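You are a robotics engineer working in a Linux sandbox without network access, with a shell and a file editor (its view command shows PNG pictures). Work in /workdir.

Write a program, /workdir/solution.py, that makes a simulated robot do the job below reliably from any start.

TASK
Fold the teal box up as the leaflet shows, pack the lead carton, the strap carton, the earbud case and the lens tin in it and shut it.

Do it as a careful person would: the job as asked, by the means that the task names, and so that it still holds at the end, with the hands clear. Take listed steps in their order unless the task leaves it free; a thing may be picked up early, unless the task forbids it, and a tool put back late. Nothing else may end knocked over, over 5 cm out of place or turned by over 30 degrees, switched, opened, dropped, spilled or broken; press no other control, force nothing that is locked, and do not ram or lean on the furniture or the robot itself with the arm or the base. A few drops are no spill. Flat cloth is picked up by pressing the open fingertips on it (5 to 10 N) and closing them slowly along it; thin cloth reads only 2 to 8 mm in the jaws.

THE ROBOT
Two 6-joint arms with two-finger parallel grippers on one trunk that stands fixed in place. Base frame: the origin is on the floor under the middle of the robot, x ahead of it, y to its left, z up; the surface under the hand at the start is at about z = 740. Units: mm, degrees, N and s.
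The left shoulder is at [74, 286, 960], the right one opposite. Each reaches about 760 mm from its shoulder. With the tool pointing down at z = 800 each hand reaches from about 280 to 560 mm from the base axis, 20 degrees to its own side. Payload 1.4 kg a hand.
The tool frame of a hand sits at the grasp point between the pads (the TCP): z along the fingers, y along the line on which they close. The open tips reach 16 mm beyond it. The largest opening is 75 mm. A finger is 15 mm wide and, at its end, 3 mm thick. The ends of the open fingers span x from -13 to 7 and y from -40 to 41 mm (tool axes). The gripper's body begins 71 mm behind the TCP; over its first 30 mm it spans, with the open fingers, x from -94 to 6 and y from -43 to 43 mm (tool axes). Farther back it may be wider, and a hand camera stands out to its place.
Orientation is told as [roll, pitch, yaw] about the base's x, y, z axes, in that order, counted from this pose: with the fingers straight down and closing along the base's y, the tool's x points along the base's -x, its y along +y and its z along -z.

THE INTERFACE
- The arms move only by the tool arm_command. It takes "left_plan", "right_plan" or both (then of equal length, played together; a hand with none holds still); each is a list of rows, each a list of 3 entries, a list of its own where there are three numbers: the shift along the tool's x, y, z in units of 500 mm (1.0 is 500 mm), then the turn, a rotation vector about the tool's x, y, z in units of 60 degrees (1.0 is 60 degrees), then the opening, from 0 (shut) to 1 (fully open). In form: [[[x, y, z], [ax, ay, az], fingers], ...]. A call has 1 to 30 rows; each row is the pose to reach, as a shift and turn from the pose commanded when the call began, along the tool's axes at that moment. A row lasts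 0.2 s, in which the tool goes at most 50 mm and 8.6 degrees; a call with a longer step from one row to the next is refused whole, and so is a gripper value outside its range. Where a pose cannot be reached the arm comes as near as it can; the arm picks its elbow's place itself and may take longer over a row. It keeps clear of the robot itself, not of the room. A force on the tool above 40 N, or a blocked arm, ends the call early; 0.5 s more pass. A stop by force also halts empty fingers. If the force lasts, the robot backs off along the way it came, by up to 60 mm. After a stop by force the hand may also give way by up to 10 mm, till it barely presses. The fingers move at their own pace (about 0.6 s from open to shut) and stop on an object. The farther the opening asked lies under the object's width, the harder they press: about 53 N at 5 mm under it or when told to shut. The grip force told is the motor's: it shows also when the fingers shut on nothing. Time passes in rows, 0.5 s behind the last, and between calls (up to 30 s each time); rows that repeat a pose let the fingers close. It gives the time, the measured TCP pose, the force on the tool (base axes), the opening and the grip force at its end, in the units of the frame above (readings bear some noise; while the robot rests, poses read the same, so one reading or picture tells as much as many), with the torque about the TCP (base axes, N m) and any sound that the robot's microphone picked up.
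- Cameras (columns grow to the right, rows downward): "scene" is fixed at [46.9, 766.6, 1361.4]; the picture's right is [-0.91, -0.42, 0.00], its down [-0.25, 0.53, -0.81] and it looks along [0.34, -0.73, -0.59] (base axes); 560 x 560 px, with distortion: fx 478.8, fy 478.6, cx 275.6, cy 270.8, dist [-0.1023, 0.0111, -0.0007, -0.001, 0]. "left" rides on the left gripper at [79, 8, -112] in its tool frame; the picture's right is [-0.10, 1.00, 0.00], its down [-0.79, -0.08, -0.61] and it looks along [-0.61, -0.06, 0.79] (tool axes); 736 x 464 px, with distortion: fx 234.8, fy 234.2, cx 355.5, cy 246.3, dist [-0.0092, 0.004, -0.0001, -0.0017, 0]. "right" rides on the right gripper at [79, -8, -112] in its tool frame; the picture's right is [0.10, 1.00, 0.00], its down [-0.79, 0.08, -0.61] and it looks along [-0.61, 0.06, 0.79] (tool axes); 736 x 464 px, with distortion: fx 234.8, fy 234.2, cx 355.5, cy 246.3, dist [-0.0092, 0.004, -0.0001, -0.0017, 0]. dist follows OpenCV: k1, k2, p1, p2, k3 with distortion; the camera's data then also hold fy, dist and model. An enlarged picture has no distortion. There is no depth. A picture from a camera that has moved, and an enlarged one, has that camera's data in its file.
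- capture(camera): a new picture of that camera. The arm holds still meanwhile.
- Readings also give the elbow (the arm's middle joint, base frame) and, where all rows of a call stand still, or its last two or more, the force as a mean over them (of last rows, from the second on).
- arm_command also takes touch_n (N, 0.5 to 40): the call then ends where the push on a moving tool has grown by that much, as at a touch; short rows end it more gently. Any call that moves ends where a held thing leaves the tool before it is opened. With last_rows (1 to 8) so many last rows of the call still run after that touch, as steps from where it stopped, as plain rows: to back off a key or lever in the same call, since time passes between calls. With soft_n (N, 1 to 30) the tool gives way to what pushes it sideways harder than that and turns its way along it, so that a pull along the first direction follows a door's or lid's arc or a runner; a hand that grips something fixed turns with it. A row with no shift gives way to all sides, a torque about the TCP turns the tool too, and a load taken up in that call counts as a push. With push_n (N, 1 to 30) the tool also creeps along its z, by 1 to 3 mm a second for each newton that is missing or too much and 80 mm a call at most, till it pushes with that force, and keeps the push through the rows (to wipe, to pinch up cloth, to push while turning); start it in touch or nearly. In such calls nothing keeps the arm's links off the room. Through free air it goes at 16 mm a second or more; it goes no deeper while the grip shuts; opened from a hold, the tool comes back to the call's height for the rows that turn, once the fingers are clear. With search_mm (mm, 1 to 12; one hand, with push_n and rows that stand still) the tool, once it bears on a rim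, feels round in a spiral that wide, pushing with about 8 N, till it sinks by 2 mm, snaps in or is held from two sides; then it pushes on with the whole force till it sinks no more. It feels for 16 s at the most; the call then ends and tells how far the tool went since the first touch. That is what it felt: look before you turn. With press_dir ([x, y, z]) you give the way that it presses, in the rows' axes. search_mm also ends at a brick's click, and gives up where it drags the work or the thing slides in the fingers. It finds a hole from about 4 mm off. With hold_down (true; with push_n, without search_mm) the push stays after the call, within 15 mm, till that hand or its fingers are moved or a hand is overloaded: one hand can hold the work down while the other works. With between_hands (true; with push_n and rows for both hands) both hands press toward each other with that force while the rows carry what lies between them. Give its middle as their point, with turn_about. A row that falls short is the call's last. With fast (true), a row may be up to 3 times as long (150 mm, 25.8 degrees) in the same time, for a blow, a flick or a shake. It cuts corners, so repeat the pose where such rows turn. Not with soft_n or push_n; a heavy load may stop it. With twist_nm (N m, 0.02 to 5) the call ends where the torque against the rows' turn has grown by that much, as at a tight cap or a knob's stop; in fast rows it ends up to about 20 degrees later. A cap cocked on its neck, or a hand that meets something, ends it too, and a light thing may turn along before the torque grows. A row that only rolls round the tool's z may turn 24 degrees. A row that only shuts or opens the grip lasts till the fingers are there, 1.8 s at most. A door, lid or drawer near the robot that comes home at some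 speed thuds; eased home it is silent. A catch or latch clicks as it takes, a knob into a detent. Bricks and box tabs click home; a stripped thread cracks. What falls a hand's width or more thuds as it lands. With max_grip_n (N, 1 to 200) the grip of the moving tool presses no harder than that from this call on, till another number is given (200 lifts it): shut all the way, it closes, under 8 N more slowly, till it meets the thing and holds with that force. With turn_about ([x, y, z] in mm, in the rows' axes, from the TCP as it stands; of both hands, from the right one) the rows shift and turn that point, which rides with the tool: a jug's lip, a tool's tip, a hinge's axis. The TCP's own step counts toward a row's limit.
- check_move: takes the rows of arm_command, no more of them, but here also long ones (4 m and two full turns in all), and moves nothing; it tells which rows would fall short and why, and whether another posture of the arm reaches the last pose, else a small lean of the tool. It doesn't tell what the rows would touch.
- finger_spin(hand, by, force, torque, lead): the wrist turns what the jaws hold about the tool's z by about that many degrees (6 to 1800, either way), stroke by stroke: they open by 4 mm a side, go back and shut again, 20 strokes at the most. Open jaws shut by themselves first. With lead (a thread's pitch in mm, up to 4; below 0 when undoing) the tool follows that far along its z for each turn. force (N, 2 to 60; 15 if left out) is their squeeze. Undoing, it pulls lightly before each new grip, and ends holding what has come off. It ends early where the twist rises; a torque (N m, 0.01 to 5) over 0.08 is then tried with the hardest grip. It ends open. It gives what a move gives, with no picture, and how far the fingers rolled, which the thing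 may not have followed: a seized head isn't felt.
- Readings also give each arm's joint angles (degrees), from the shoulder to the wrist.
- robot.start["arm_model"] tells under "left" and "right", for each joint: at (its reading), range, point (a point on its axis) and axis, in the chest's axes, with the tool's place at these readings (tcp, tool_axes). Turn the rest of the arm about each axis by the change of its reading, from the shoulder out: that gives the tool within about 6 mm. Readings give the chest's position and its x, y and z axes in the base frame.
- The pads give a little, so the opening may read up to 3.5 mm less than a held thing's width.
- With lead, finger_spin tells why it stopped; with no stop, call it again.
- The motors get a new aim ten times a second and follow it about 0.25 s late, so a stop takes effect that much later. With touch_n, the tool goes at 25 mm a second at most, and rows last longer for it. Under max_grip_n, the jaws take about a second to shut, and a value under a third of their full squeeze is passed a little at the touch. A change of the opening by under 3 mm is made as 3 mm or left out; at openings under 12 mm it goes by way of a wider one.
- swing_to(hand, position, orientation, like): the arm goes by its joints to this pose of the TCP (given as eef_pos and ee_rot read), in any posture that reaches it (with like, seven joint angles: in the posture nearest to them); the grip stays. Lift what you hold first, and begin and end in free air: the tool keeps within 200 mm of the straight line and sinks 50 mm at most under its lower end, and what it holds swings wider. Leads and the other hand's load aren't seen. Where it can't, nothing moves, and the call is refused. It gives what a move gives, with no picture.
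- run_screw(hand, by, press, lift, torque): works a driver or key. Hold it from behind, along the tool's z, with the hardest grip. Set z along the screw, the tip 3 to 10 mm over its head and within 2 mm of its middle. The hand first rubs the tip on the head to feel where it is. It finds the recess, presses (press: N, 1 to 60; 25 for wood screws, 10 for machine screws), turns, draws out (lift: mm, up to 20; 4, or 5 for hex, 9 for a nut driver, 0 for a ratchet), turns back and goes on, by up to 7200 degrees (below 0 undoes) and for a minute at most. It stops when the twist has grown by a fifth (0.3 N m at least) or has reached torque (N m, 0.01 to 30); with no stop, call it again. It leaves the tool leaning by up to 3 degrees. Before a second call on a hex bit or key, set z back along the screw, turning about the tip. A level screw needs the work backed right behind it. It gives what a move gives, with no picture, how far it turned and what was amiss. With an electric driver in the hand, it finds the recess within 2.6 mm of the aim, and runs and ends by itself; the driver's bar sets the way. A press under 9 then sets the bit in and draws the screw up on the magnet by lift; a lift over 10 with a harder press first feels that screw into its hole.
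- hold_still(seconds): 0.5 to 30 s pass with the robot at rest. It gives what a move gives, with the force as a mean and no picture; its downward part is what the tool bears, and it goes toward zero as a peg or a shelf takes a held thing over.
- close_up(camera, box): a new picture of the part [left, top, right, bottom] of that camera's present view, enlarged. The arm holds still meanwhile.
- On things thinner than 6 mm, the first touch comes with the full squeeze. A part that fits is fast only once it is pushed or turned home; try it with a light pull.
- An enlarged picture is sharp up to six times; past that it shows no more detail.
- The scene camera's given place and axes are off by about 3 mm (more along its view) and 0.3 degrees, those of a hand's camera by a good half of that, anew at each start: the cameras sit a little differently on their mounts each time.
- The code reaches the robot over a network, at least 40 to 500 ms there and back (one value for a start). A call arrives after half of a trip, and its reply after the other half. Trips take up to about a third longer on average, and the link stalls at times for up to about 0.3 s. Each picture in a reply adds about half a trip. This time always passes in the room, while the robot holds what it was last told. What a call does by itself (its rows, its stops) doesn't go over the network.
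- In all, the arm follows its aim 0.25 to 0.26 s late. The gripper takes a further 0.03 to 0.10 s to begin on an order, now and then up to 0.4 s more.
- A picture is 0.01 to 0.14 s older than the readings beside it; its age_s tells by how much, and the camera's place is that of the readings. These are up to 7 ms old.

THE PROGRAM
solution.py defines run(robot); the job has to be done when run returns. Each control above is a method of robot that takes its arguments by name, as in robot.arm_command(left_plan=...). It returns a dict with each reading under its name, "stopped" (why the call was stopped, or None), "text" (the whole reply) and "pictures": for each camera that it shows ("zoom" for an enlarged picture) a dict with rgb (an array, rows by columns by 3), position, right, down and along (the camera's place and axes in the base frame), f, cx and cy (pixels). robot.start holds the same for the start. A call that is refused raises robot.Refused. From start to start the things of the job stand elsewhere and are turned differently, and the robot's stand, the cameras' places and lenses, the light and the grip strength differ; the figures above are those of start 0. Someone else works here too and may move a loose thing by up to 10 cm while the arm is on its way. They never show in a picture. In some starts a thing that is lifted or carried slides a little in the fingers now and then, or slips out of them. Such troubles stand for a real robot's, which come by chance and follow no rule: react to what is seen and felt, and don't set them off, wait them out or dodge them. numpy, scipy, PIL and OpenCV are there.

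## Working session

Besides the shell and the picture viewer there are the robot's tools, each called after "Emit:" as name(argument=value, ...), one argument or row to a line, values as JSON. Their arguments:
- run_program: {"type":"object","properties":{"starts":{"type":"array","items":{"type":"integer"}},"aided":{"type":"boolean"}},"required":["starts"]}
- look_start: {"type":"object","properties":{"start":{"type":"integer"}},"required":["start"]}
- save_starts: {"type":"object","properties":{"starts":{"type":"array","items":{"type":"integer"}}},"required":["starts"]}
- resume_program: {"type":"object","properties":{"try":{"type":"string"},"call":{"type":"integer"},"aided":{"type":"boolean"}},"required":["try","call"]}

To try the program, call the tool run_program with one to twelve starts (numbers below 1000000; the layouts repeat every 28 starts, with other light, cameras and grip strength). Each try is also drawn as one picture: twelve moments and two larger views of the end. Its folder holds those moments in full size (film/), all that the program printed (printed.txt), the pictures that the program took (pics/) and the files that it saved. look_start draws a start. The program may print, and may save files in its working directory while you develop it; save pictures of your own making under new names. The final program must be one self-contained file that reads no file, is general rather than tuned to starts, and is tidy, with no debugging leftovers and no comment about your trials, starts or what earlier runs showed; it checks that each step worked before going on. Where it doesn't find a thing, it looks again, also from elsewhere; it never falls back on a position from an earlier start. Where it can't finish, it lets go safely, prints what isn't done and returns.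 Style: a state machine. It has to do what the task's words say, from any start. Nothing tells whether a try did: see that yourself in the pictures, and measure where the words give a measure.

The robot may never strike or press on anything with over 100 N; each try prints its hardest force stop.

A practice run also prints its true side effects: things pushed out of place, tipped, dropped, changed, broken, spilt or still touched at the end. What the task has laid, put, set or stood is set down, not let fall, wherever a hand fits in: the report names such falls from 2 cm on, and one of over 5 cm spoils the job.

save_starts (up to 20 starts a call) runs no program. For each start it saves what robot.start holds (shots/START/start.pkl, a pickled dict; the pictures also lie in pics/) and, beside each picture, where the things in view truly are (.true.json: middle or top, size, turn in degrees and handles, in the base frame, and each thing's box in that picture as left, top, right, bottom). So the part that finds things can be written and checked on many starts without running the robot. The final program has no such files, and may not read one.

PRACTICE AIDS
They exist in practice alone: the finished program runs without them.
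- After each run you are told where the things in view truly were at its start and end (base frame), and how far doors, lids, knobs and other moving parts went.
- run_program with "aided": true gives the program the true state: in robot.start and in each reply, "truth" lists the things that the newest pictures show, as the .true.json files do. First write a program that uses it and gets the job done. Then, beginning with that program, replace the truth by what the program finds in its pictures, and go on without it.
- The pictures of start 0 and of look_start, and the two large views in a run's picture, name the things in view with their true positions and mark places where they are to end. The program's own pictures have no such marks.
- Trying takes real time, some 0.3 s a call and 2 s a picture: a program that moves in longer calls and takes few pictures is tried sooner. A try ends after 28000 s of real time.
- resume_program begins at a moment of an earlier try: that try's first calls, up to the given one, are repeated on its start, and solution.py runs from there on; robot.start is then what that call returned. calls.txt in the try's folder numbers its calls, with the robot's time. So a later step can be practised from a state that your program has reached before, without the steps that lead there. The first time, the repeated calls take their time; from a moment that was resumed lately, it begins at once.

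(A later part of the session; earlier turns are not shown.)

```bash
cd /workdir; cat src/e_folds.py
```

```text
# -------------------------------------------------------------------- folds

NEAR = -U               # the box's side that faces the robot while it is folded

# Where the box stands for each step (x, y, turn), for a table's edge at each x of EDGES.
EDGES = (210, 300, 350)
STANCES = {
    "left side": ((380, 160, 30), (469, 160, 30), (507, 160, 40)),
    "right side": ((380, 160, 30), (385, 160, 30), (444, 160, 40)),
    "front ears": ((370, 60, -15), (372, 60, -15), (395, 10, -8)),
    "back ears": ((370, 60, -15), (372, 60, -15), (402, 60, -8)),
    "front": ((380, 22, -7), (380, 22, -7), (402, 22, -7)),
    "lid": ((420, -40, 0),) * 3,
    "left wing": ((495, -45, 25),) * 3,
    "right wing": ((440, -30, 32),) * 3,
}
BLANK_STANCES = list(STANCES)[:5]       # in these the front wall still lies on the table


def stance(bench, name):
    return Frame.on_table(*(np.interp(bench.edge, EDGES, values) for values in zip(*STANCES[name])))


def set_up(bench, name):
    """Make room, and bring the box to where a step needs it, by a side wall that stands."""
    goal = stance(bench, name)

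    def way(option):
        grip = side_grip(*option)
        return [grip.at(back=55), grip.at(), *bench.on_the_way(grip.at(), goal)[::-1], bench.on_the_way(grip.at(back=55), goal)[-1]]

    def side_grip(wall, lean, side):
        return Grip(bench, wall, PANELS[wall].hinge + PANELS[wall].outward * 36, PANELS[wall].outward, V * side, lean)

    bench.locate()
    clear_way(bench)
    for _ in range(3):
        distance, angle = apart(bench.box, goal)
        if distance < 16 and angle < 5:
            return
        walls = [wall for wall in ("left side", "right side") if bench.angles[wall] > 70]
        grip = side_grip(*bench.choose(bench.left, way, product(walls, (10, 20, 0, 30), (1, -1))))
        grasp(bench, bench.left, grip)
        bench.carry(bench.left, goal)
        let_go(bench, bench.left, grip, {})
        bench.locate()
    raise Trouble("the box does not come to its place")


def around(bench, spread, *names):
    """Ranges about the angles that these hinges are thought to have."""
    return {name: (bench.angles[name] - spread, bench.angles[name] + spread) for name in names}


class Grip:
    """A hold on a panel by its two faces, given as it would be on the flat blank."""

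    def __init__(self, bench, name, spot, come_from, camera_side, lean):
        self.bench, self.name = bench, name
        z = -come_from * cos(lean) - camera_side * sin(lean)
        x = camera_side * cos(lean) - come_from * sin(lean)
        self.frame = Frame(np.array([x, np.cross(z, x), z]).T, vec(*spot[:2], CARD / 2))

    def at(self, angles={}, gap=0.0, push=ZERO, back=0.0):
        """The way point for these angles of the hinges, drawn back along the fingers."""
        frame = self.bench.panel(self.name, **angles) @ self.frame
        return At(frame(-W * back), frame.R, gap, push)


class Flap:
    """A panel that lies on the table, with the place on its free edge where a hand takes it."""

    def __init__(self, hinges, edge, camera_side):
        self.hinges, self.name, self.camera_side = hinges, list(hinges)[-1], camera_side   # hinges: shares of a bend
        root = PANELS[list(hinges)[0]]
        self.edge, self.out, self.axis = vec(*edge[:2], 0), root.outward, root.axis
        self.length = (self.edge - root.hinge) @ self.out

    def bent(self, angle):
        return {name: angle * share for name, share in self.hinges.items()}

    def angle(self, bench):
        return sum(bench.angles[name] for name in self.hinges)

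    def edge_at(self, bench, angle):
        return bench.panel(self.name, **self.bent(angle))(self.edge)

    def measure(self, bench, arm, low, high):
        others = self.angle(bench) - bench.angles[self.name]
        bench.look(arm, {self.name: (low - others, high - others)})
        bench.angles.update(self.bent(self.angle(bench)))
        return self.angle(bench)


def pinch_up(bench, arm, flap):
    """Raise a flap's edge: one fingertip holds the card down, the other takes the edge up."""
    length, out = flap.length, flap.out
    wide = min(OPEN, length + 23)

    def outer(roll, gap, height=0.0, force=0.0, share=1.0):
        at = finger(flap.edge + out * 7 + W * (height + 6 * sin(lean)),
                    turn(flap.axis, roll) @ leaning(flap.camera_side, lean), out, gap, -W * force)
        return at._replace(lever=at.lever * share)

    def inner(roll, force, gap=length - 8, share=1.0):
        tip = flap.edge - out * (span - 7) + W * (CARD + 6 * sin(lean) + 3 * sin(max(roll, 0)))
        at = finger(tip, turn(flap.axis, roll) @ leaning(flap.camera_side, lean), -out, span, -W * force)
        return at._replace(gap=gap, lever=at.lever * share)

    span = length + 16
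    for top, lean in product((36, 32, 28, 24, 20), (0, 6, 12, 18, 24)):
        if arm.reaches(bench.box, [outer(-3, wide, 60), outer(-6, wide), inner(top, 0)]):
            break
    else:
        raise Trouble(f"the {arm.name} hand cannot reach the edge of the {flap.name}")
    bench.travel(arm, outer(-3, wide, 60))
    bench.look(arm)
    bench.move(arm, outer(-3, wide, 9))
    bench.arms.settle(arm)
    bench.bear_down(arm, outer(-3, wide, share=0), 9)
    bench.move(arm, outer(-3, length + 7, force=9, share=0), outer(-6, length + 7, force=9),
               outer(-6, span, force=9), outer(-2, span, force=9, share=0))
    force = bench.bear_down(arm, inner(-2, 0, span, 0.7), 23)
    bench.move(arm, *[inner(-2, force, share=0.7)] * 4, inner(0, force), inner(5, force), spin=2, max_grip_n=9)
    note("squeeze", top, lean, arm.opening - length, arm.squeeze, arm.force)
    span = arm.opening
    if span > length - 4:
        bench.move(arm, inner(7, force), inner(top, force), spin=2, max_grip_n=15)
        note("rolled", arm.opening - length, arm.squeeze, arm.force)
        bench.wait()
        bench.move(arm, inner(top * KEPT, force), spin=4)
    bench.move(arm, At(gap=wide, push=-W * 8), At(push=ZERO), max_grip_n=200)
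    bench.move(arm, At(bench.tip(arm) + out * 8 + W * 25), outer(0, wide, 70))
    bench.angles.update(flap.bent(top * KEPT))
    return flap.measure(bench, arm, 0, 50)


def take(bench, arm, flap, tilt, lean):
    """Close the fingers on a raised flap while rising with it, till it lies between the pads."""
    start = flap.angle(bench) - 1
    R = turn(flap.axis, -tilt) @ leaning(flap.camera_side, lean)
    down = turn(flap.axis, -tilt) @ -W
    bite = min((flap.edge_at(bench, start)[2] - 6 * sin(lean) * cos(tilt) - 0.5) / cos(tilt), 26)
    wide = min(OPEN, flap.length * cos(start + tilt) + 16)

    def at(angle, gap, force=np.interp(start + tilt, (15, 45), (13, 4)), shift=ZERO):
        tip = flap.edge_at(bench, angle) + down * bite + shift
        return finger(tip, R, flap.out, gap, -W * force)._replace(lever=ZERO)

    bench.travel(arm, at(start, wide, 0, flap.out * 6 + W * 60))
    bench.look(arm)
    bench.move(arm, at(start, wide, 0, flap.out * 6 + W * 12))
    bench.arms.settle(arm)
    way, angle = [at(start, wide, 2, flap.out * 6), at(start, wide - 10)], start
    for gap in np.arange(wide - 14, 12, -3.5):
        way.append(at(angle, gap))
        angle = max(start, np.degrees(np.arctan2(bite, gap) + np.arcsin(CARD / np.hypot(bite, gap))) - tilt)
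    way += [at(min(angle + 5, 90 - tilt), 0.0)] * 3 + [at(90 - tilt, 0.0, 4)]
    bench.move(arm, *way, speed=4)
    bench.box_touched = True
    note("taken", bite, arm.opening, arm.squeeze, arm.force)
    bench.check_grip(arm)
    bench.angles.update(flap.bent(90 - tilt))
    return Grip(bench, flap.name, flap.edge - flap.out * bite, flap.out, flap.camera_side, lean)


def grasp(bench, arm, grip, angles={}, back=55.0, gap=44.0):
    """Come at a standing panel along the fingers, and close them on it."""
    bench.travel(arm, grip.at(angles, gap, back=back))
    bench.look(arm, around(bench, 24, grip.name))
    if angles and abs(angles[grip.name] - bench.angles[grip.name]) > 22:
        angles = {grip.name: np.clip(angles[grip.name], *around(bench, 22, grip.name)[grip.name])}
    bench.move(arm, grip.at(angles, gap, back=back - 10), grip.at(angles, gap))
    bench.arms.settle(arm)
    bench.move(arm, *[grip.at(angles)] * 3)
    bench.box_touched = True
    bench.check_grip(arm)


def let_go(bench, arm, grip, angles, back=55.0, gap=30.0):
    """Follow the card as it springs back to these angles, open, and draw back."""
    bench.angles.update(angles)
    bench.move(arm, grip.at(), grip.at(gap=gap), grip.at(gap=gap), spin=5, speed=8)
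    bench.move(arm, grip.at(gap=gap, back=back))


def get_hold_of(bench, arm, flap):
    """Raise a flap's edge till a finger can get under it."""
    for _ in range(6):
        if flap.angle(bench) >= 11:
            return
        pinch_up(bench, arm, flap)
    raise Trouble(f"the edge of the {flap.name} does not come up")


def lay_over(bench, arm, grip, flap, hand_top, goal):
    """Fold a gripped wall inwards as far as the hand turns, then on with one finger, and come back."""
    name = flap.name
    radius = (grip.frame.t - PANELS[name].hinge) @ flap.out

    def force(angle):
        down = min(24, 6.0 * angle / (radius * (max(-cos(angle), 0) + 0.25 * sin(angle))))
        return -(W + 0.22 * flap.out) * down

    def tight(angle, share):
        return grip.at({name: angle}, push=force(angle) * share)

    def loose(angle):
        back = turn(flap.axis, angle) @ -W
        return finger(grip.at({name: angle}).tip + back * CARD / 2, grip.at({name: hand_top}).R, back, 14, force(angle))

    first = bench.angles[name]
    bench.move(arm, *[tight(a, np.interp(a, (first, 110), (0.3, 1))) for a in np.linspace(first, hand_top, 6)[1:]], spin=4)
    bench.move(arm, *[loose(a) for a in np.linspace(hand_top + 4, goal, 5)], loose(goal), speed=3)
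    miss = (arm.tip_in(bench.box).t - bench.tip(arm))[2]
    bench.move(arm, loose(goal)._replace(push=force(goal) - W * miss))
    bench.wait()
    bench.move(arm, *[loose(a) for a in np.linspace(goal, hand_top, 4)[1:]], *[tight(hand_top, 0.7)] * 2, speed=4)
    bench.move(arm, *[tight(a, np.interp(a, (90, hand_top), (0.1, 0.7))) for a in np.linspace(hand_top, 90, 4)[1:]], spin=5)


def fold_side(bench, name):
    """Stand a side wall up."""
    arm, wall, goal = bench.left, PANELS[name], stance(bench, name)
    ears = [name.replace("side", end + " ear") for end in ("front", "back")]
    flap = Flap({name: 1.0}, wall.hinge + wall.outward * wall.length + V * 25, V)

    def way(option):
        hand_top, tilt, lean = option
        R = turn(flap.axis, -tilt) @ leaning(V, lean)
        grip = Grip(bench, name, flap.edge - flap.out * 10, flap.out, V, lean)
        return [bench.on_the_way(grip.at({name: hand_top}), goal)[-1]] + [At(flap.edge - flap.out * 25 + W * height, R) for height in (0, 70)]

    if bench.angles[name] < 76:
        if name == "right side":
            set_up(bench, name)
        else:
            bench.locate()
            clear_way(bench)
            bench.slide(goal(flap.edge) - bench.box.R @ flap.edge)
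        get_hold_of(bench, arm, flap)
        hand_top, tilt, lean = bench.choose(arm, way, product((135, 130, 125, 120), (15, 8, 0), (0, 8, 16, 24)))
        note("side", hand_top, tilt, lean)
        grip = take(bench, arm, flap, tilt, lean)
        if apart(bench.box, goal)[1] > 5:
            bench.carry(arm, goal)
        lay_over(bench, arm, grip, flap, hand_top, 155)
        let_go(bench, arm, grip, {name: 90, **dict.fromkeys(ears, -20)})
        bench.box_touched = True
        bench.look(arm, {name: (50, 110), **dict.fromkeys(ears, (-40, 10))})
    if bench.angles[name] < 76:
        raise Trouble(f"the {name} wall does not stand")


def twist_plan(bench, arm, name, spot, come_from, goal):
    """The grip with which the hand turns a standing panel farthest towards the goal, and its first and last angle."""
    angle, outward = bench.angles[name], PANELS[name].outward
    plans = []
    for lean, ahead, camera_side in product((0, 10, -10), (0, 15, 30), (outward, -outward)):
        grip = Grip(bench, name, spot, come_from, camera_side, lean)
        first = last = angle + np.clip(goal - angle, -ahead, ahead)
        if arm.reaches(bench.box, [grip.at({name: first}, back=50), grip.at({name: first})]):
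            for further in np.linspace(first, goal, int(abs(goal - first) / 8) + 2)[1:]:
                if not arm.reaches(bench.box, [grip.at({name: further})]):
                    break
                last = further
            if last == goal:
                return grip, first, last
            plans.append((grip, first, last))
    if not plans:
        raise Trouble(f"the {arm.name} hand cannot reach the {name}")
    return min(plans, key=lambda plan: abs(goal - plan[2]))


def twist(bench, arm, grip, first, last):
    """Turn a gripped panel on its crease, let the crease set, and let the panel go."""
    name, rest = grip.name, max(last * KEPT, first)
    note(name, first, last)
    bench.move(arm, *[grip.at({name: angle}) for angle in np.linspace(first, last, 12)], grip.at({name: last}))
    bench.wait()
    bench.check_grip(arm)
    bench.move(arm, *[grip.at({name: angle}) for angle in np.linspace(last, rest, 6)])
    let_go(bench, arm, grip, {name: rest}, back=50)


def fold_ears(bench, end):
    """Turn the two ears at one end inwards; the other hand holds the box."""
    arm, holder, spot = (bench.right, bench.left, V * 200) if end == "front" else (bench.left, bench.right, vec(15, -160, 0))
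    set_up(bench, end + " ears")
    bench.hold(holder, spot, 12)
    for name in (f"left {end} ear", f"right {end} ear"):
        ear, side = PANELS[name], PANELS[PANELS[name].parent]
        for _ in range(3):
            if bench.angles[name] < 76:
                place = side.hinge + side.outward * 26 + ear.outward * 110
                grip, first, last = twist_plan(bench, arm, name, place, side.outward, 150)
                grasp(bench, arm, grip, {name: first}, back=50)
                twist(bench, arm, grip, first, last)
                bench.look(arm, {name: (-30, 120)})
        if bench.angles[name] < 76:
            raise Trouble(f"the {name} does not stay turned in")


def raise_front(bench):
    """Fold the front wall up by the edge of its roll-over."""
    arm, holder = bench.right, bench.left
    flap = Flap({"top": 0.2, "inner": 0.8}, vec(0, -187.5), NEAR)

    def hinges(front, slope):
        return {"front": front, **flap.bent(slope - front)}

    def way(option):
        top, lean = option
        R = turn(flap.axis, -15) @ leaning(NEAR, lean)
        return [At(flap.edge - flap.out * 25 + W * height, R) for height in (0, 70)] + [
            Grip(bench, "inner", flap.edge - flap.out * 12, flap.out, NEAR, lean).at(hinges(90, top))]

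    def at(front, slope, push, down):
        point = grip.at(hinges(front, slope), push=V * push - W * down)
        return point._replace(lever=bench.panel("front", front=front)(PANELS["top"].hinge) - point.tip)

    if bench.angles["front"] < 30:
        set_up(bench, "front")
        get_hold_of(bench, arm, flap)
        force = bench.hold(holder, V * 110, 20, leans=(30, 35, 25, 20))
        top, lean = bench.choose(arm, way, product((110, 105, 100, 95), (0, 8, 16, 24)))
        note("front", top, lean)
        grip = take(bench, arm, flap, 15, lean)
        up = [at(a, np.interp(a, (0, 45), (75, top)), np.interp(a, (0, 35), (0, 6)), 4) for a in range(9, 91, 9)]
        bench.against(arm, up, holder, force, speed=4, spin=3)
        bench.wait(5)
        down = [at(a, top - (90 - a) * 0.6, np.interp(a, (53, 90), (0, 4)), 2) for a in (80, 70, 60, 53)]
        bench.against(arm, down, holder, force, speed=5, spin=4)
        let_go(bench, arm, grip, hinges(53, top - 22))
        bench.angles.update(front=43, top=8, inner=33)
        bench.look(arm, around(bench, 14, "front", "inner"))
    if bench.angles["front"] < 30:
        raise Trouble("the front wall does not stay up")


# front wall, its top, inner wall, the finger's distance from the crease, the hand's tilt, its opening, its push
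ROLL = ((62, 6, 40, 38, 20, 56, 1.5), (75, 8, 50, 38, 20, 56, 3), (83, 11, 62, 38, 20, 56, 3), (88, 15, 75, 38, 20, 56, 4),
        (90, 15, 95, 38, 15, 52, 5), (90, 15, 110, 39, 8, 46, 6), (90, 18, 125, 41, 0, 40, 6))


def lock_front(bench):
    """Roll the inner wall over the ears, and press the double wall down till its tabs click home."""
    arm, holder, along = bench.right, bench.left, NEAR * 65

    def rolling(front, top, inner, radius, tilt, gap, push, off=0.0):
        frame = bench.panel("inner", front=front, top=top, inner=inner)
        return finger(frame(along + V * (-136.3 - radius) - W * (off + 1.5)), turn(U, tilt) @ leaning(NEAR, -10),
                      V, gap, frame.R[:, 2] * push)

    def astride_wall(v, height, gap, push, lever=ZERO):
        return At(along + vec(0, v, height), R, gap, -W * push, lever)

    R = leaning(NEAR, -25)
    if not holder.load.any():
        set_up(bench, "front")
        bench.hold(holder, V * 110, 20, leans=(30, 35, 25, 20))
    now = [bench.angles[name] for name in ("front", "top", "inner")]
    clicks = bench.arms.clicks
    bench.travel(arm, rolling(*now, 60, 20, 56, 0, 15))
    bench.look(arm)
    bench.move(arm, rolling(*now, 38, 20, 56, 0, 12))
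    bench.arms.settle(arm)
    bench.move(arm, rolling(*now, 38, 20, 56, 0), *[rolling(*np.maximum(now, stop[:3]), *stop[3:]) for stop in ROLL],
               speed=5, spin=3)
    bench.box_touched = True
    bench.move(arm, astride_wall(-66, 26, 30.0, 5), *[astride_wall(-73.4, 26, 0.0, 0)] * 5, speed=4)
    note("pinched", arm.opening)
    bench.wait(3)
    bench.move(arm, *[At(gap=13.0)] * 3)
    bench.move(arm, *[astride_wall(-73.4, 15, 13.0, push, R @ vec(-85, 0, -87)) for push in (10, 20, 30) for _ in range(4)], speed=3)
    for _ in range(5):
        note("press", arm.tip_in(bench.box).t, arm.force, arm.opening, bench.arms.clicks - clicks)
        if bench.arms.clicks < clicks + 2:
            bench.move(arm, *[At(gap=0.0)] * 5)
            bench.move(arm, *[At(gap=13.0)] * 5)
    bench.move(arm, astride_wall(-73.4, 22, 13.0, 0), At(gap=26.0), At(), astride_wall(-73.4, 90, 26.0, 0))
    if bench.arms.clicks < 2:
        bench.angles.update(front=55, top=30, inner=70)
        raise Trouble("the front wall's tabs have not clicked home")
    bench.angles.update(LOCKED)


def on_front(gap=0.0, lean=15, along=0.0):
    """The way point for a hold on the locked front wall."""
    return At(vec(along, -73.4, 26), leaning(NEAR, lean), gap, ZERO)


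def take_front(bench, arm, at):
    bench.travel(arm, drawn_back(at._replace(gap=40.0), 70))
    bench.look(arm)
    bench.move(arm, drawn_back(at._replace(gap=40.0), 45), at._replace(gap=40.0))
    bench.arms.settle(arm)
    bench.move(arm, *[at] * 4)
    bench.box_touched = True
    bench.check_grip(arm, 9.0)


def leave_front(bench, arm, at):
    bench.move(arm, at, at._replace(gap=40.0), At(), At(), drawn_back(at._replace(gap=40.0), 70))


def present(bench, name):
    """Have the right hand hold the box by its front wall, where a step needs it."""
    arm, goal = bench.right, stance(bench, name)
    if not arm.load.any():
        take_front(bench, arm, on_front())
    bench.carry(arm, goal)
    bench.move(arm, At(push=-W * 10))
    bench.check_grip(arm, 9.0)


def stand_tray(bench):
    """Have the box stand where it is packed and shut, with the hands free."""
    bench.locate()
    distance, angle = apart(bench.box, stance(bench, "lid"))
    if distance > 22 or angle > 7:
        present(bench, "lid")
        leave_front(bench, bench.right, on_front())
        bench.locate()


def crease_back(bench):
    """Tip the tray over the back wall's crease, so that the lid comes off the table."""
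    arm, hinge = bench.left, PANELS["back"].hinge

    def tipped(at, angle, push=0.0):
        frame = Frame.about(hinge, turn(U, -angle)) @ Frame(at.R, at.tip)
        return At(frame.t, frame.R, at.gap, -W * push, hinge - frame.t)

    def way(option):
        at = on_front(0.0, *option)
        return drawn_back(at, 70), at, tipped(at, 40), tipped(at, 80)

    if bench.angles["back"] < 20:
        set_up(bench, "front")
        at = on_front(0.0, *bench.choose(arm, way, product((15, 20, 25, 10), (-20, -40))))
        take_front(bench, arm, at)
        bench.move(arm, *[tipped(at, a, 1 + a * 0.11) for a in range(8, 81, 8)], speed=12, spin=4)
        bench.wait()
        bench.move(arm, *[tipped(at, a, max(0, (a - 45) / 4)) for a in range(70, -1, -10)], speed=14, spin=5)
        leave_front(bench, arm, at)
        bench.angles["back"] = 33
        bench.look(arm, {"back": (0, 60), "lid": (-20, 20)})
    if bench.angles["back"] < 20:
        raise Trouble("the lid does not come off the table")


def behind_lid(bench, back, lid, distance, slope, push=0.0, off=0.0):
    """The way point for the shut fingertips on the lid's outside, that far from its crease."""
    frame = bench.panel("lid", back=back, lid=lid)
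    return At(frame(vec(0, 129.7 + distance, -3 - off)), turn(U, slope - 90) @ leaning(NEAR, 30), 0.0, frame.R[:, 2] * push)


def go_behind_lid(bench, distance):
    """Bring the left hand's fingertips close behind the lid."""
    def near():
        return behind_lid(bench, bench.angles["back"], bench.angles["lid"], distance, 21, off=16)

    arm = bench.left
    away = drawn_back(near(), 165 - distance / 2)
    bench.travel(arm, bench.drawn_in(arm, away._replace(tip=away.tip + V * 20)), 210)
    bench.look(arm, around(bench, 14, "back"))
    bench.move(arm, drawn_back(near(), 60), near())


def raise_back(bench):
    """Stand the back wall up by the lid, and let its crease set."""
    arm = bench.left
    bench.park(arm)
    present(bench, "lid")
    go_behind_lid(bench, 120)
    back, lid = bench.angles["back"], bench.angles["lid"]
    way = [(back, lid, 120, 21, 0), (50, 5, 110, 22, 1), (70, 15, 80, 25, 2), (80, 21, 60, 28, 3), (90, 26, 48, 30, 3.5)]
    bench.move(arm, *[behind_lid(bench, *stop) for stop in way], speed=10)
    bench.wait()
    way = [(70, 20, 70, 25, 1), (50, 15, 100, 22, 0), (35, 8, 120, 21, 0)]
    bench.move(arm, *[behind_lid(bench, *stop) for stop in way], speed=14)
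    bench.move(arm, drawn_back(behind_lid(bench, *way[-1]), 100))
    bench.angles.update(back=44, lid=10)
    bench.look(arm, {"back": (20, 65)})
    bench.rise(arm, 250)
    if bench.angles["back"] < 35:
        raise Trouble("the back wall has not come up")


def off_lid_edge(bench, grip, angles, gap):
    """The way point in front of a grip on the lid's edge, as far from it as the arm reaches."""
    def way(option):
        return [grip.at(angles, gap, back=option[0])._replace(tip=grip.at(angles, back=option[0]).tip + NEAR * option[1])]

    return way(bench.choose(bench.left, way, product((110, 95, 80, 65, 50), (0, 20, -20))))[0]


def take_lid_edge(bench, grip, angles):
    """Close the left hand on a panel that hangs on the lid."""
    arm = bench.left
    bench.arms.swing(bench.box, {arm: off_lid_edge(bench, grip, angles, 44.0)})
    bench.look(arm, around(bench, 15, "back", "lid"))
    bench.move(arm, grip.at(angles, 44.0, back=45), grip.at(angles, 44.0))
    bench.arms.settle(arm)
    bench.move(arm, *[grip.at(angles)] * 4)
    bench.check_grip(arm)


def fold_wing(bench, name):
    """Turn one of the lid's wings in, so far that it will slip inside the side wall."""
    arm = bench.left
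    for _ in range(3):
        if bench.angles[name] < 82:
            present(bench, name)
            grip, first, last = twist_plan(bench, arm, name, PANELS[name].outward * 120 + V * 238, V, 152)
            take_lid_edge(bench, grip, {name: first})
            twist(bench, arm, grip, first, last)
            bench.move(arm, off_lid_edge(bench, grip, {}, 30.0))
            rest = bench.angles[name]
            bench.look(arm, {**around(bench, 15, "back", "lid"), name: (0, 100)})
            if bench.angles[name] > 50:     # farther in, the wing is seen against the box's own colour
                bench.angles[name] = rest
    if bench.angles[name] < 82:
        raise Trouble(f"the {name} does not stay turned in")


def fold_flap(bench):
    """Crease the lid's flap so far only that it will still press on the inner wall."""
    arm = bench.left
    if bench.angles["flap"] < 45:
        present(bench, "lid")
        grip = Grip(bench, "flap", vec(0, 300), V, NEAR, 20)
        take_lid_edge(bench, grip, {})
        names = "back", "lid", "flap"
        first, last, rest = vec(*[bench.angles[name] for name in names]), vec(22, 3, 104), vec(34, 9, 57)
        bench.move(arm, *[grip.at(dict(zip(names, stop))) for stop in np.linspace(first, last, 7)[1:]], speed=15)
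        bench.wait(5)
        bench.move(arm, *[grip.at(dict(zip(names, stop))) for stop in np.linspace(last, rest, 4)[1:]])
        let_go(bench, arm, grip, dict(zip(names, rest)), back=40, gap=36.0)
        bench.move(arm, At(bench.tip(arm) + vec(-30, 70, 30), turn(U, -45) @ grip.at().R))
    bench.park(arm)
    if bench.right.load.any():
        leave_front(bench, bench.right, on_front())
    bench.locate({"back": (15, 55), "flap": (0, 90)})
    if bench.angles["flap"] < 45:
        raise Trouble("the lid's flap is not creased")
```

```bash
cd /workdir; cat src/f_things.py src/g_shut.py src/h_job.py
```

```text
# ------------------------------------------------------------------ packing

TABLE = Frame.on_table(500, -140, 0)      # the part of the table that the right hand works on
TABLE_REACH = (340, 380)
PLACES = {"lead carton": (42, -26), "strap carton": (-42, -29), "earbud case": (-42, 28), "lens tin": (42, 33)}
BITE = 3.0                                # height of the fingertips over a thing's foot
ELBOW_ROOM = 22.0                         # kept free between the box and a thing
VIEWPOINTS = ((380, -260, 240), (440, -80, 240), (330, -420, 240))


def recognise(picture, names, floor, reach):
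    """Poses for those of the named things that the picture shows."""
    seen = sorted(((sighting.likeness, name, sighting.pose) for name in names
                   for sighting in sightings(picture, THINGS[name], floor, reach)), key=lambda entry: -entry[0])
    found = {}
    for likeness, name, pose in seen:
        if likeness > 0.75 and name not in found and all(apart(pose, other)[0] > 25 for other in found.values()):
            found[name] = pose
    note("seen", *[f"{name[:4]} {likeness:.2f}" for likeness, name, _ in seen if likeness > 0.6])
    return found


def survey(bench):
    """Find the things on the table with the scene camera; returns the picture."""
    picture = bench.overview(TABLE.t, (260, 280, 60))
    bench.things = recognise(picture, [name for name in THINGS if name not in bench.packed], TABLE, TABLE_REACH)
    return picture


def search(bench, name):
    """Look for a thing with the right hand's camera, from several places."""
    arm = bench.right
    for x, y, height in VIEWPOINTS:
        at = At(vec(x, y, TABLE_Z + height), leaning(arm.chain.points[0] - vec(x, y, 0), 15), OPEN)
        bench.travel(arm, bench.drawn_in(arm, bench.in_box(at)))
        found = recognise(bench.arms.picture(arm.name), set(THINGS) - bench.packed, TABLE, TABLE_REACH)
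        bench.things = {**found, **bench.things}
        if name in found:
            return
    raise Trouble(f"the {name} is nowhere to be seen")


def sight(bench, arm, name, reach):
    """Find a thing in a picture of the hand, within reach of where it is thought to be."""
    picture, floor = bench.arms.picture(arm.name), bench.things[name]
    seen = [(sighting.likeness - apart(sighting.pose, floor)[0] / 2000, sighting.pose)
            for sighting in sightings(picture, THINGS[name], floor, (reach, reach))]
    likeness, pose = max(seen, key=lambda entry: entry[0], default=(0, None))
    note("sight", name, likeness * 100, 0 if pose is None else pose.t - floor.t)
    if likeness < 0.7:
        raise Trouble(f"the {arm.name} hand does not see the {name}")
    twisted = 0.0 if THINGS[name].round else wrap(pose.yaw - floor.yaw, 180)
    bench.things[name] = Frame(turn(W, twisted) @ floor.R, pose.t)


def astride(pose, bearing, lean, height, gap=None):
    """The way point for the fingers on both sides of a thing; the bearing tells the camera's side."""
    return At(pose(W * (height + 6 * sin(abs(lean)))), leaning(turn(W, pose.yaw + bearing) @ U, lean), gap)


def grips_for(bench, arm, name, leans):
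    """The bearings and leans with which the hand reaches a thing, the best first."""
    pose = bench.things[name]
    bearings = np.arange(0, 360, 30 if THINGS[name].round else 180)
    others = [other(THINGS[key].outline) for key, other in bench.things.items() if key != name]

    def room(bearing):
        tips = pose(np.outer((-38, 38), turn(W, bearing) @ V))
        return min([-depth_in(outline, tip) for outline in others for tip in tips] + [14])

    return [(bearing, lean) for bearing, lean in sorted(product(bearings, leans), key=lambda grip: (-room(grip[0]), leans.index(grip[1])))
            if arm.reaches(WORLD, [astride(pose, bearing, lean, height) for height in (BITE, 60)])]


def pick_up(bench, arm, name, bearing, lean):
    thing = THINGS[name]
    gap = min(OPEN, thing.width + 22)
    arm.error = WORLD
    bench.travel(arm, bench.in_box(astride(bench.things[name], bearing, lean, 70, OPEN)))
    sight(bench, arm, name, 170)
    for _ in range(3):
        before = bench.things[name]
        bench.arms.move(WORLD, {arm: [astride(before, bearing, lean, 40, OPEN)]})
        bench.arms.settle(arm)
        sight(bench, arm, name, 150)
        if apart(before, bench.things[name])[0] < 12:
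            break
    pose = bench.things[name]
    bench.arms.move(WORLD, {arm: [astride(pose, bearing, lean, height, gap) for height in (36, 30, BITE)]}, speed=8)
    bench.arms.settle(arm)
    bench.arms.move(WORLD, {arm: [At(gap=0.0)] * 6}, max_grip_n=30)
    note("picked", arm.opening, arm.squeeze)
    if abs(arm.opening + 1 - thing.width) > 4:
        raise Trouble(f"the {name} is not properly in the hand")
    bench.arms.move(WORLD, {arm: [astride(pose, bearing, lean, 35)]}, speed=10)


def set_down(bench, arm, name, pose, bearing, lean):
    """Lower the held thing to a pose, given in the box's frame, and let it go."""
    bench.move(arm, astride(pose, bearing, lean, max(bench.tip(arm)[2] - 8, 28)), astride(pose, bearing, lean, 28), speed=10)
    bench.arms.settle(arm)
    bench.move(arm, astride(pose, bearing, lean, BITE), speed=6)
    bench.move(arm, *[At(gap=THINGS[name].width + 9.0)] * 3, max_grip_n=200)
    bench.move(arm, astride(pose, bearing, lean, 70), speed=12)
    bench.things[name] = bench.box @ pose


def work_area(bench):
    """Points around all of the table that the box still needs."""
    flat, now = np.concatenate(card_outlines(dict.fromkeys(HINGES, 0.0))), np.concatenate(card_outlines(bench.angles))
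    tray = card_outlines(bench.angles)[0]
    return np.concatenate([bench.box(now)] + [stance(bench, name)(flat if name in BLANK_STANCES else tray) for name in STANCES])


def clearance(area, name, pose):
    return -max(depth_in(area, point) for point in pose(THINGS[name].outline[::2]))


def free_table(bench, picture, name):
    """A map of the table with a cell for each millimetre: 1 where nothing lies but the named thing."""
    shift = vec(*TABLE_REACH, 0) - TABLE.t
    free = np.uint8(picture.from_above(TABLE, TABLE_REACH)(picture.tints()["wood"]))
    free = cv2.morphologyEx(free, cv2.MORPH_CLOSE, np.ones((4, 4)))
    for key, pose in bench.things.items():
        top = pose(THINGS[key].outline * 1.3 + W * THINGS[key].height)
        behind = top + (top - picture.camera.t) * THINGS[key].height / (picture.camera.t - top)[:, 2:]
        free[filled(free.shape, hull_of(np.r_[top, behind] + shift))] = 1
    for key, pose in bench.things.items():
        if key != name:
            free[filled(free.shape, hull_of(pose(THINGS[key].outline * 1.1) + shift))] = 0
    return free


def read_map(table, points):
    cells = (np.asarray(points) - TABLE.t)[..., :2] + TABLE_REACH
    return Picture.sample(table, cells)


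def put_aside(bench, picture, name):
    """Bring a thing to a place where it is out of the way and easy to take."""
    arm, thing, area = bench.right, THINGS[name], work_area(bench)
    grips = grips_for(bench, arm, name, (10, 0, 20, 28, -10, -20))
    if not grips:
        return rake(bench, picture, name)
    bearing, lean = grips[0]
    free = cv2.erode(free_table(bench, picture, name), np.ones((thing.width + 44, thing.length + 20)))
    spots = [vec(x, y, TABLE_Z) for x in np.arange(260, 580, 8) for y in np.arange(-150, -500, -8)]
    for spot in sorted((spot for spot in spots if read_map(free, [spot])[0]), key=lambda spot: spot[0] + abs(spot[1] + 235)):
        pose = Frame(turn(W, 180 - bearing), spot)
        if clearance(area, name, pose) > ELBOW_ROOM + 12 and arm.reaches(
                WORLD, [astride(pose, bearing, own, height) for own in (lean, 14) for height in (BITE, 70)]):
            pick_up(bench, arm, name, bearing, lean)
            bench.arms.move(WORLD, {arm: [astride(pose, bearing, lean, 38)]}, speed=25)
            return set_down(bench, arm, name, bench.box.inverse() @ pose, bearing, lean)
    raise Trouble(f"there is no room for the {name}")


def rake(bench, picture, name):
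    """Draw a thing towards the arm over free table, with the fingertips on its top."""
    arm, start, height = bench.right, bench.things[name].t, THINGS[name].height
    shoulder = arm.chain.points[0] * (1, 1, 0) + W * TABLE_Z
    outward = unit(start - shoulder)
    room = cv2.distanceTransform(free_table(bench, picture, name), cv2.DIST_L2, 3)
    needed = min(read_map(room, [start])[0] - 3, 44)

    def merit(pull):
        radius, end_room = np.linalg.norm(start + pull - shoulder), read_map(room, [start + pull])[0]
        return -max(radius, 450) + 3 * min(end_room, 60) - 0.1 * np.linalg.norm(pull)

    pulls = [turn(W, bearing) @ outward * length for bearing in range(70, 291, 10) for length in range(30, 300, 15)]
    pull = max((pull for pull in pulls if read_map(room, start + np.outer(np.linspace(0, 1, 30), pull)).min() > needed),
               key=merit, default=None)
    if pull is None or merit(pull) < merit(ZERO) + 20:
        others = {apart(pose, Frame(t=start - outward * 60))[0]: key for key, pose in bench.things.items() if key != name}
        if not others or not grips_for(bench, arm, others[min(others)], (10, 0, 20, 28, -10, -20)):
            raise Trouble(f"the {name} cannot be drawn into reach")
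        return put_aside(bench, picture, others[min(others)])

    def way(slope, spot):
        R = leaning(-outward, 0) @ turn(V, slope - 90)
        top = spot + W * (height + 6 * cos(slope))
        return [At(top - outward * 50 + W * 60, R, 20.0), At(top - outward * 15 + W * 25, R), At(top, R), At(top + pull, R)]

    arm.error = WORLD
    slope = bench.choose(arm, lambda slope: list(map(bench.in_box, way(slope, start))), (70, 60, 50, 42, 34, 26, 20))
    note("rake", name, slope, pull)
    bench.travel(arm, bench.in_box(way(slope, start)[0]))
    sight(bench, arm, name, 170)
    bench.arms.move(WORLD, {arm: way(slope, bench.things[name].t)[1:2]})
    sight(bench, arm, name, 150)
    _, over, on, end = way(slope, bench.things[name].t)
    bench.arms.move(WORLD, {arm: [over._replace(tip=on.tip + W * 12), on, At(push=-W * 6), end, At(push=ZERO)]}, speed=8)
    bench.rise(arm, 80)


def clear_way(bench):
    """Take the things off the part of the table that the box needs."""
    for _ in range(10):
        picture, area = survey(bench), work_area(bench)
        in_the_way = [name for name, pose in bench.things.items() if clearance(area, name, pose) < ELBOW_ROOM]
        if not in_the_way:
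            return
        put_aside(bench, picture, min(in_the_way, key=lambda name: np.linalg.norm(bench.things[name].t - bench.right.chain.points[0])))
    raise Trouble("the things do not get out of the box's way")


def place_for(name, bearing):
    return Frame(turn(W, heading(NEAR) - bearing), (*PLACES[name], CARD))


def take_stock(bench):
    """See which things lie in the box, with the right hand's camera."""
    arm = bench.right
    bench.travel(arm, bench.drawn_in(arm, At(vec(0, 0, 100), leaning(NEAR, 5), OPEN)), 100)
    bench.look(arm)
    floor = arm.error @ bench.box @ Frame(t=W * CARD)
    found = recognise(bench.arms.picture(arm.name), THINGS, floor, (125, 110))
    bench.packed = {name for name, pose in found.items() if (np.abs(floor.inverse()(pose.t)) < (85, 65, 1)).all()}


def pack_one(bench, name):
    """Put a thing in the box, or else where that can be done from."""
    arm, picture = bench.right, survey(bench)
    if name not in bench.things:
        search(bench, name)
    for bearing, lean in grips_for(bench, arm, name, (8, 14, 20, 0)):
        place = place_for(name, bearing)
        if arm.reaches(bench.box, [astride(place, bearing, lean, height) for height in (BITE, 80)]):
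            pick_up(bench, arm, name, bearing, lean)
            bench.travel(arm, astride(place, bearing, lean, 74), 74)
            bench.look(arm)
            set_down(bench, arm, name, place, bearing, lean)
            return take_stock(bench)
    put_aside(bench, picture, name)


def pack(bench):
    stand_tray(bench)
    take_stock(bench)
    for _ in range(12):
        missing = [name for name in THINGS if name not in bench.packed]
        if not missing:
            return
        pack_one(bench, missing[0])
    raise Trouble("not all things are in the box")


# ----------------------------------------------------------------- shutting

POKING = turn(U, 62) @ leaning(NEAR, 15)      # the right hand, pointing at the front wall from outside
OUTLOOK = At(vec(0, -135, 100), POKING, 0.0, ZERO)
READY = 65.0                                  # the lid's angle at which its flap is pushed in over the front wall
SPREAD = 72.0


def saddle(bench, lid, push, brace=0.0, off=2.0):
    """The way point for the open left hand, with one fingertip on the lid and one behind the back wall."""
    frame = bench.panel("lid", back=90, lid=lid)
    top = frame(V * (129.7 + 50))
    slope = np.degrees(np.arcsin((79 + off - top[1]) / SPREAD))
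    at = finger(top, turn(U, slope - 90) @ leaning(NEAR, 30), -V, SPREAD, frame.R[:, 2] * push - V * brace)
    return at._replace(lever=at.lever * (push - brace) / (push + brace))


def on_flap(bench, lid, flap, push=0.0, off=0.0):
    """The way point for the right hand's shut fingertips on the outside of the flap."""
    return At(bench.panel("flap", back=88, lid=lid, flap=flap)(vec(0, 272.6 + 28, -2 - off)), POKING, 0.0, V * push)


def swing_lid_over(bench):
    """The left hand brings the lid over the box, while the right one keeps the box from sliding."""
    arm, stop = bench.left, bench.right
    go_behind_lid(bench, 66)
    bench.travel(stop, OUTLOOK)
    bench.look(stop)
    bench.move(stop, At(vec(0, -100, 44)))
    bench.arms.settle(stop)
    bench.move(stop, At(vec(0, -81, 44)), speed=4)
    back, lid = bench.angles["back"], bench.angles["lid"]
    way, counter = [], []
    for b, l, distance, slope, push in ((0, 0, 66, 22, 0), (60, 14, 60, 25, 1.5), (75, 18, 55, 28, 2.5), (90, 25, 52, 32, 2.5)):
        b, l = max(b, back), max(l, lid)
        at = behind_lid(bench, b, l, distance, slope, push)
        way.append(at._replace(push=at.push - W * 0.2 * push))
        counter.append(At(push=V * push * sin(b + l)))
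    bench.arms.move(bench.box, {arm: way, stop: counter}, speed=6)
    at = saddle(bench, max(25, lid), 2.5, off=16)
    bench.move(arm, *[finger(at.tip + at.lever, at.R, -V, SPREAD * share, at.push) for share in (0.25, 0.5, 0.75, 1)], speed=5)
    stops = [(max(l, lid), *rest) for l, *rest in ((40, 2.5, 0, 12), (52, 2.2, 0, 7), (57, 1.8, 0.5, 2))]
    bench.arms.move(bench.box, {arm: [saddle(bench, *stop) for stop in stops],
                                stop: [At(push=V * push * cos(l)) for l, push, *_ in stops]}, speed=4)
    bench.move(stop, At(vec(0, -125, 50), push=ZERO), OUTLOOK)
    bench.box_touched = True
    bench.angles.update(back=88, lid=READY)
    return stops[-1][0]


def set_lid(bench, told):
    """Raise or lower the lid till its flap hangs just over the front wall; returns the angle told for that."""
    for _ in range(4):
        bench.look(bench.right, {"lid": (45, 86), "flap": (30, 76)})
        miss = READY - bench.angles["lid"]
        if abs(miss) < 3:
            return told
        told += 0.9 * miss
        bench.move(bench.left, saddle(bench, told, 1.8, 0.5), speed=3)
        bench.angles["lid"], bench.box_touched = READY, True
    raise Trouble("the lid does not come to the right height")


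def tuck_flap(bench, told):
    """Push the flap in over the front wall while the lid comes down; returns whether it is inside."""
    arm, holder = bench.right, bench.left
    lid, flap = bench.angles["lid"], bench.angles["flap"]
    stops = ((lid, flap, 0), (lid + 0.5, 72, 1.5), (lid + 1, 88, 3), (68, 104, 4.5), (73, 104, 4.5), (78, 102, 4.5))
    bench.move(arm, on_flap(bench, lid, flap, off=10))
    bench.arms.settle(arm)
    bench.arms.move(bench.box, {
        holder: [saddle(bench, l + told - lid, 1.8 + 0.3 * max(l - 68, 0), 0.5 + 0.7 * push) for l, _, push in stops],
        arm: [on_flap(bench, *stop) for stop in stops]}, speed=3)
    bench.arms.move(bench.box, {holder: [saddle(bench, 80 + told - lid, 4, 1)],
                                arm: [At(bench.tip(arm) + vec(0, -30, 25), push=ZERO)]}, speed=6)
    bench.move(arm, OUTLOOK)
    bench.box_touched = True
    bench.angles.update(lid=80, flap=80)
    bench.look(arm, {"lid": (66, 98), "flap": (30, 100)})
    return bench.angles["flap"] > 74


def shut(bench):
    arm = bench.left
    stand_tray(bench)
    told = swing_lid_over(bench)
    for _ in range(4):
        told = set_lid(bench, told)
        if tuck_flap(bench, told):
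            break
        bench.move(arm, saddle(bench, told, 1.8, 0.5), speed=3)
        bench.angles.update(lid=READY, flap=55)
    else:
        raise Trouble("the flap does not go in")
    bench.move(arm, saddle(bench, 85 + told - READY, 8, 1), saddle(bench, 90 + told - READY, 14, 1), speed=4)
    bench.wait()
    bench.move(arm, At(push=ZERO), At(bench.tip(arm) + vec(0, 40, 50)))
    bench.rise(arm, 200)
    bench.angles.update(back=88, lid=93, flap=84)
    bench.box_touched = True
    bench.wait(3)
    bench.look(bench.right, {"lid": (70, 100)})
    bench.locate({"lid": (60, 100)})
    if bench.angles["lid"] < 87:
        raise Trouble("the lid does not stay shut")


# -------------------------------------------------------- the state machine

def look_round(bench):
    bench.locate()
    table = bench.scene.from_above(Frame.on_table(500, 150, 0), (400, 350))
    covered = table(bench.scene.tints()["wood"] | (bench.scene.teal > 0.25)).mean(0)
    bench.edge = 100 + np.argmax(covered > 0.35)
    note("edge", bench.edge)


def ear_ranges(*names):
    return {name + " ear": (-40, 130) for name in names}


# What a state does, the hinges that may stand anyhow after trouble in it, and the state that follows.
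State = namedtuple("State", "action doubts then")
LID = {"back": (10, 90), "lid": (-10, 100)}
STATES = {
    "find the box": State(look_round, {}, "fold the near side wall"),
    "fold the near side wall": State(lambda bench: fold_side(bench, "left side"),
                                     {"left side": (0, 120), **ear_ranges("left front", "left back")}, "fold the far side wall"),
    "fold the far side wall": State(lambda bench: fold_side(bench, "right side"),
                                    {"right side": (0, 120), **ear_ranges("right front", "right back")}, "turn the front ears in"),
    "turn the front ears in": State(lambda bench: fold_ears(bench, "front"),
                                    ear_ranges("left front", "right front"), "turn the back ears in"),
    "turn the back ears in": State(lambda bench: fold_ears(bench, "back"),
                                   ear_ranges("left back", "right back"), "fold the front wall"),
    "fold the front wall": State(raise_front, {"front": (0, 90), "inner": (-10, 70)}, "lock the front wall"),
    "lock the front wall": State(lock_front, {"front": (0, 94), "inner": (0, 140)}, "crease the back wall"),
    "crease the back wall": State(crease_back, {"back": (0, 60)}, "raise the back wall"),
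    "raise the back wall": State(raise_back, LID, "fold the near wing"),
    "fold the near wing": State(lambda bench: fold_wing(bench, "left wing"), {**LID, "left wing": (0, 120)}, "fold the far wing"),
    "fold the far wing": State(lambda bench: fold_wing(bench, "right wing"), {**LID, "right wing": (0, 120)}, "fold the flap"),
    "fold the flap": State(fold_flap, {**LID, "flap": (0, 90)}, "pack the things"),
    "pack the things": State(pack, {}, "shut the lid"),
    "shut the lid": State(shut, {**LID, "flap": (10, 90)}, None),
}
TRIES = 5


def carry_out(bench, state):
    """Go from state to state. After trouble, let go, look again and repeat the state."""
    failures = 0
    while state:
        try:
            if failures:
                bench.locate(STATES[state].doubts)
            STATES[state].action(bench)
            state, failures = STATES[state].then, 0
        except Trouble as trouble:
            print(f"Trouble in '{state}': {trouble}.")
            bench.let_all_go()
            failures += 1
            if failures == TRIES:
                names = list(STATES)
                print("Not done: " + ", ".join(names[names.index(state):]) + ".")
                return
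    print("The box is folded, packed and shut.")


def run(robot):
    carry_out(Bench(robot), "find the box")
```

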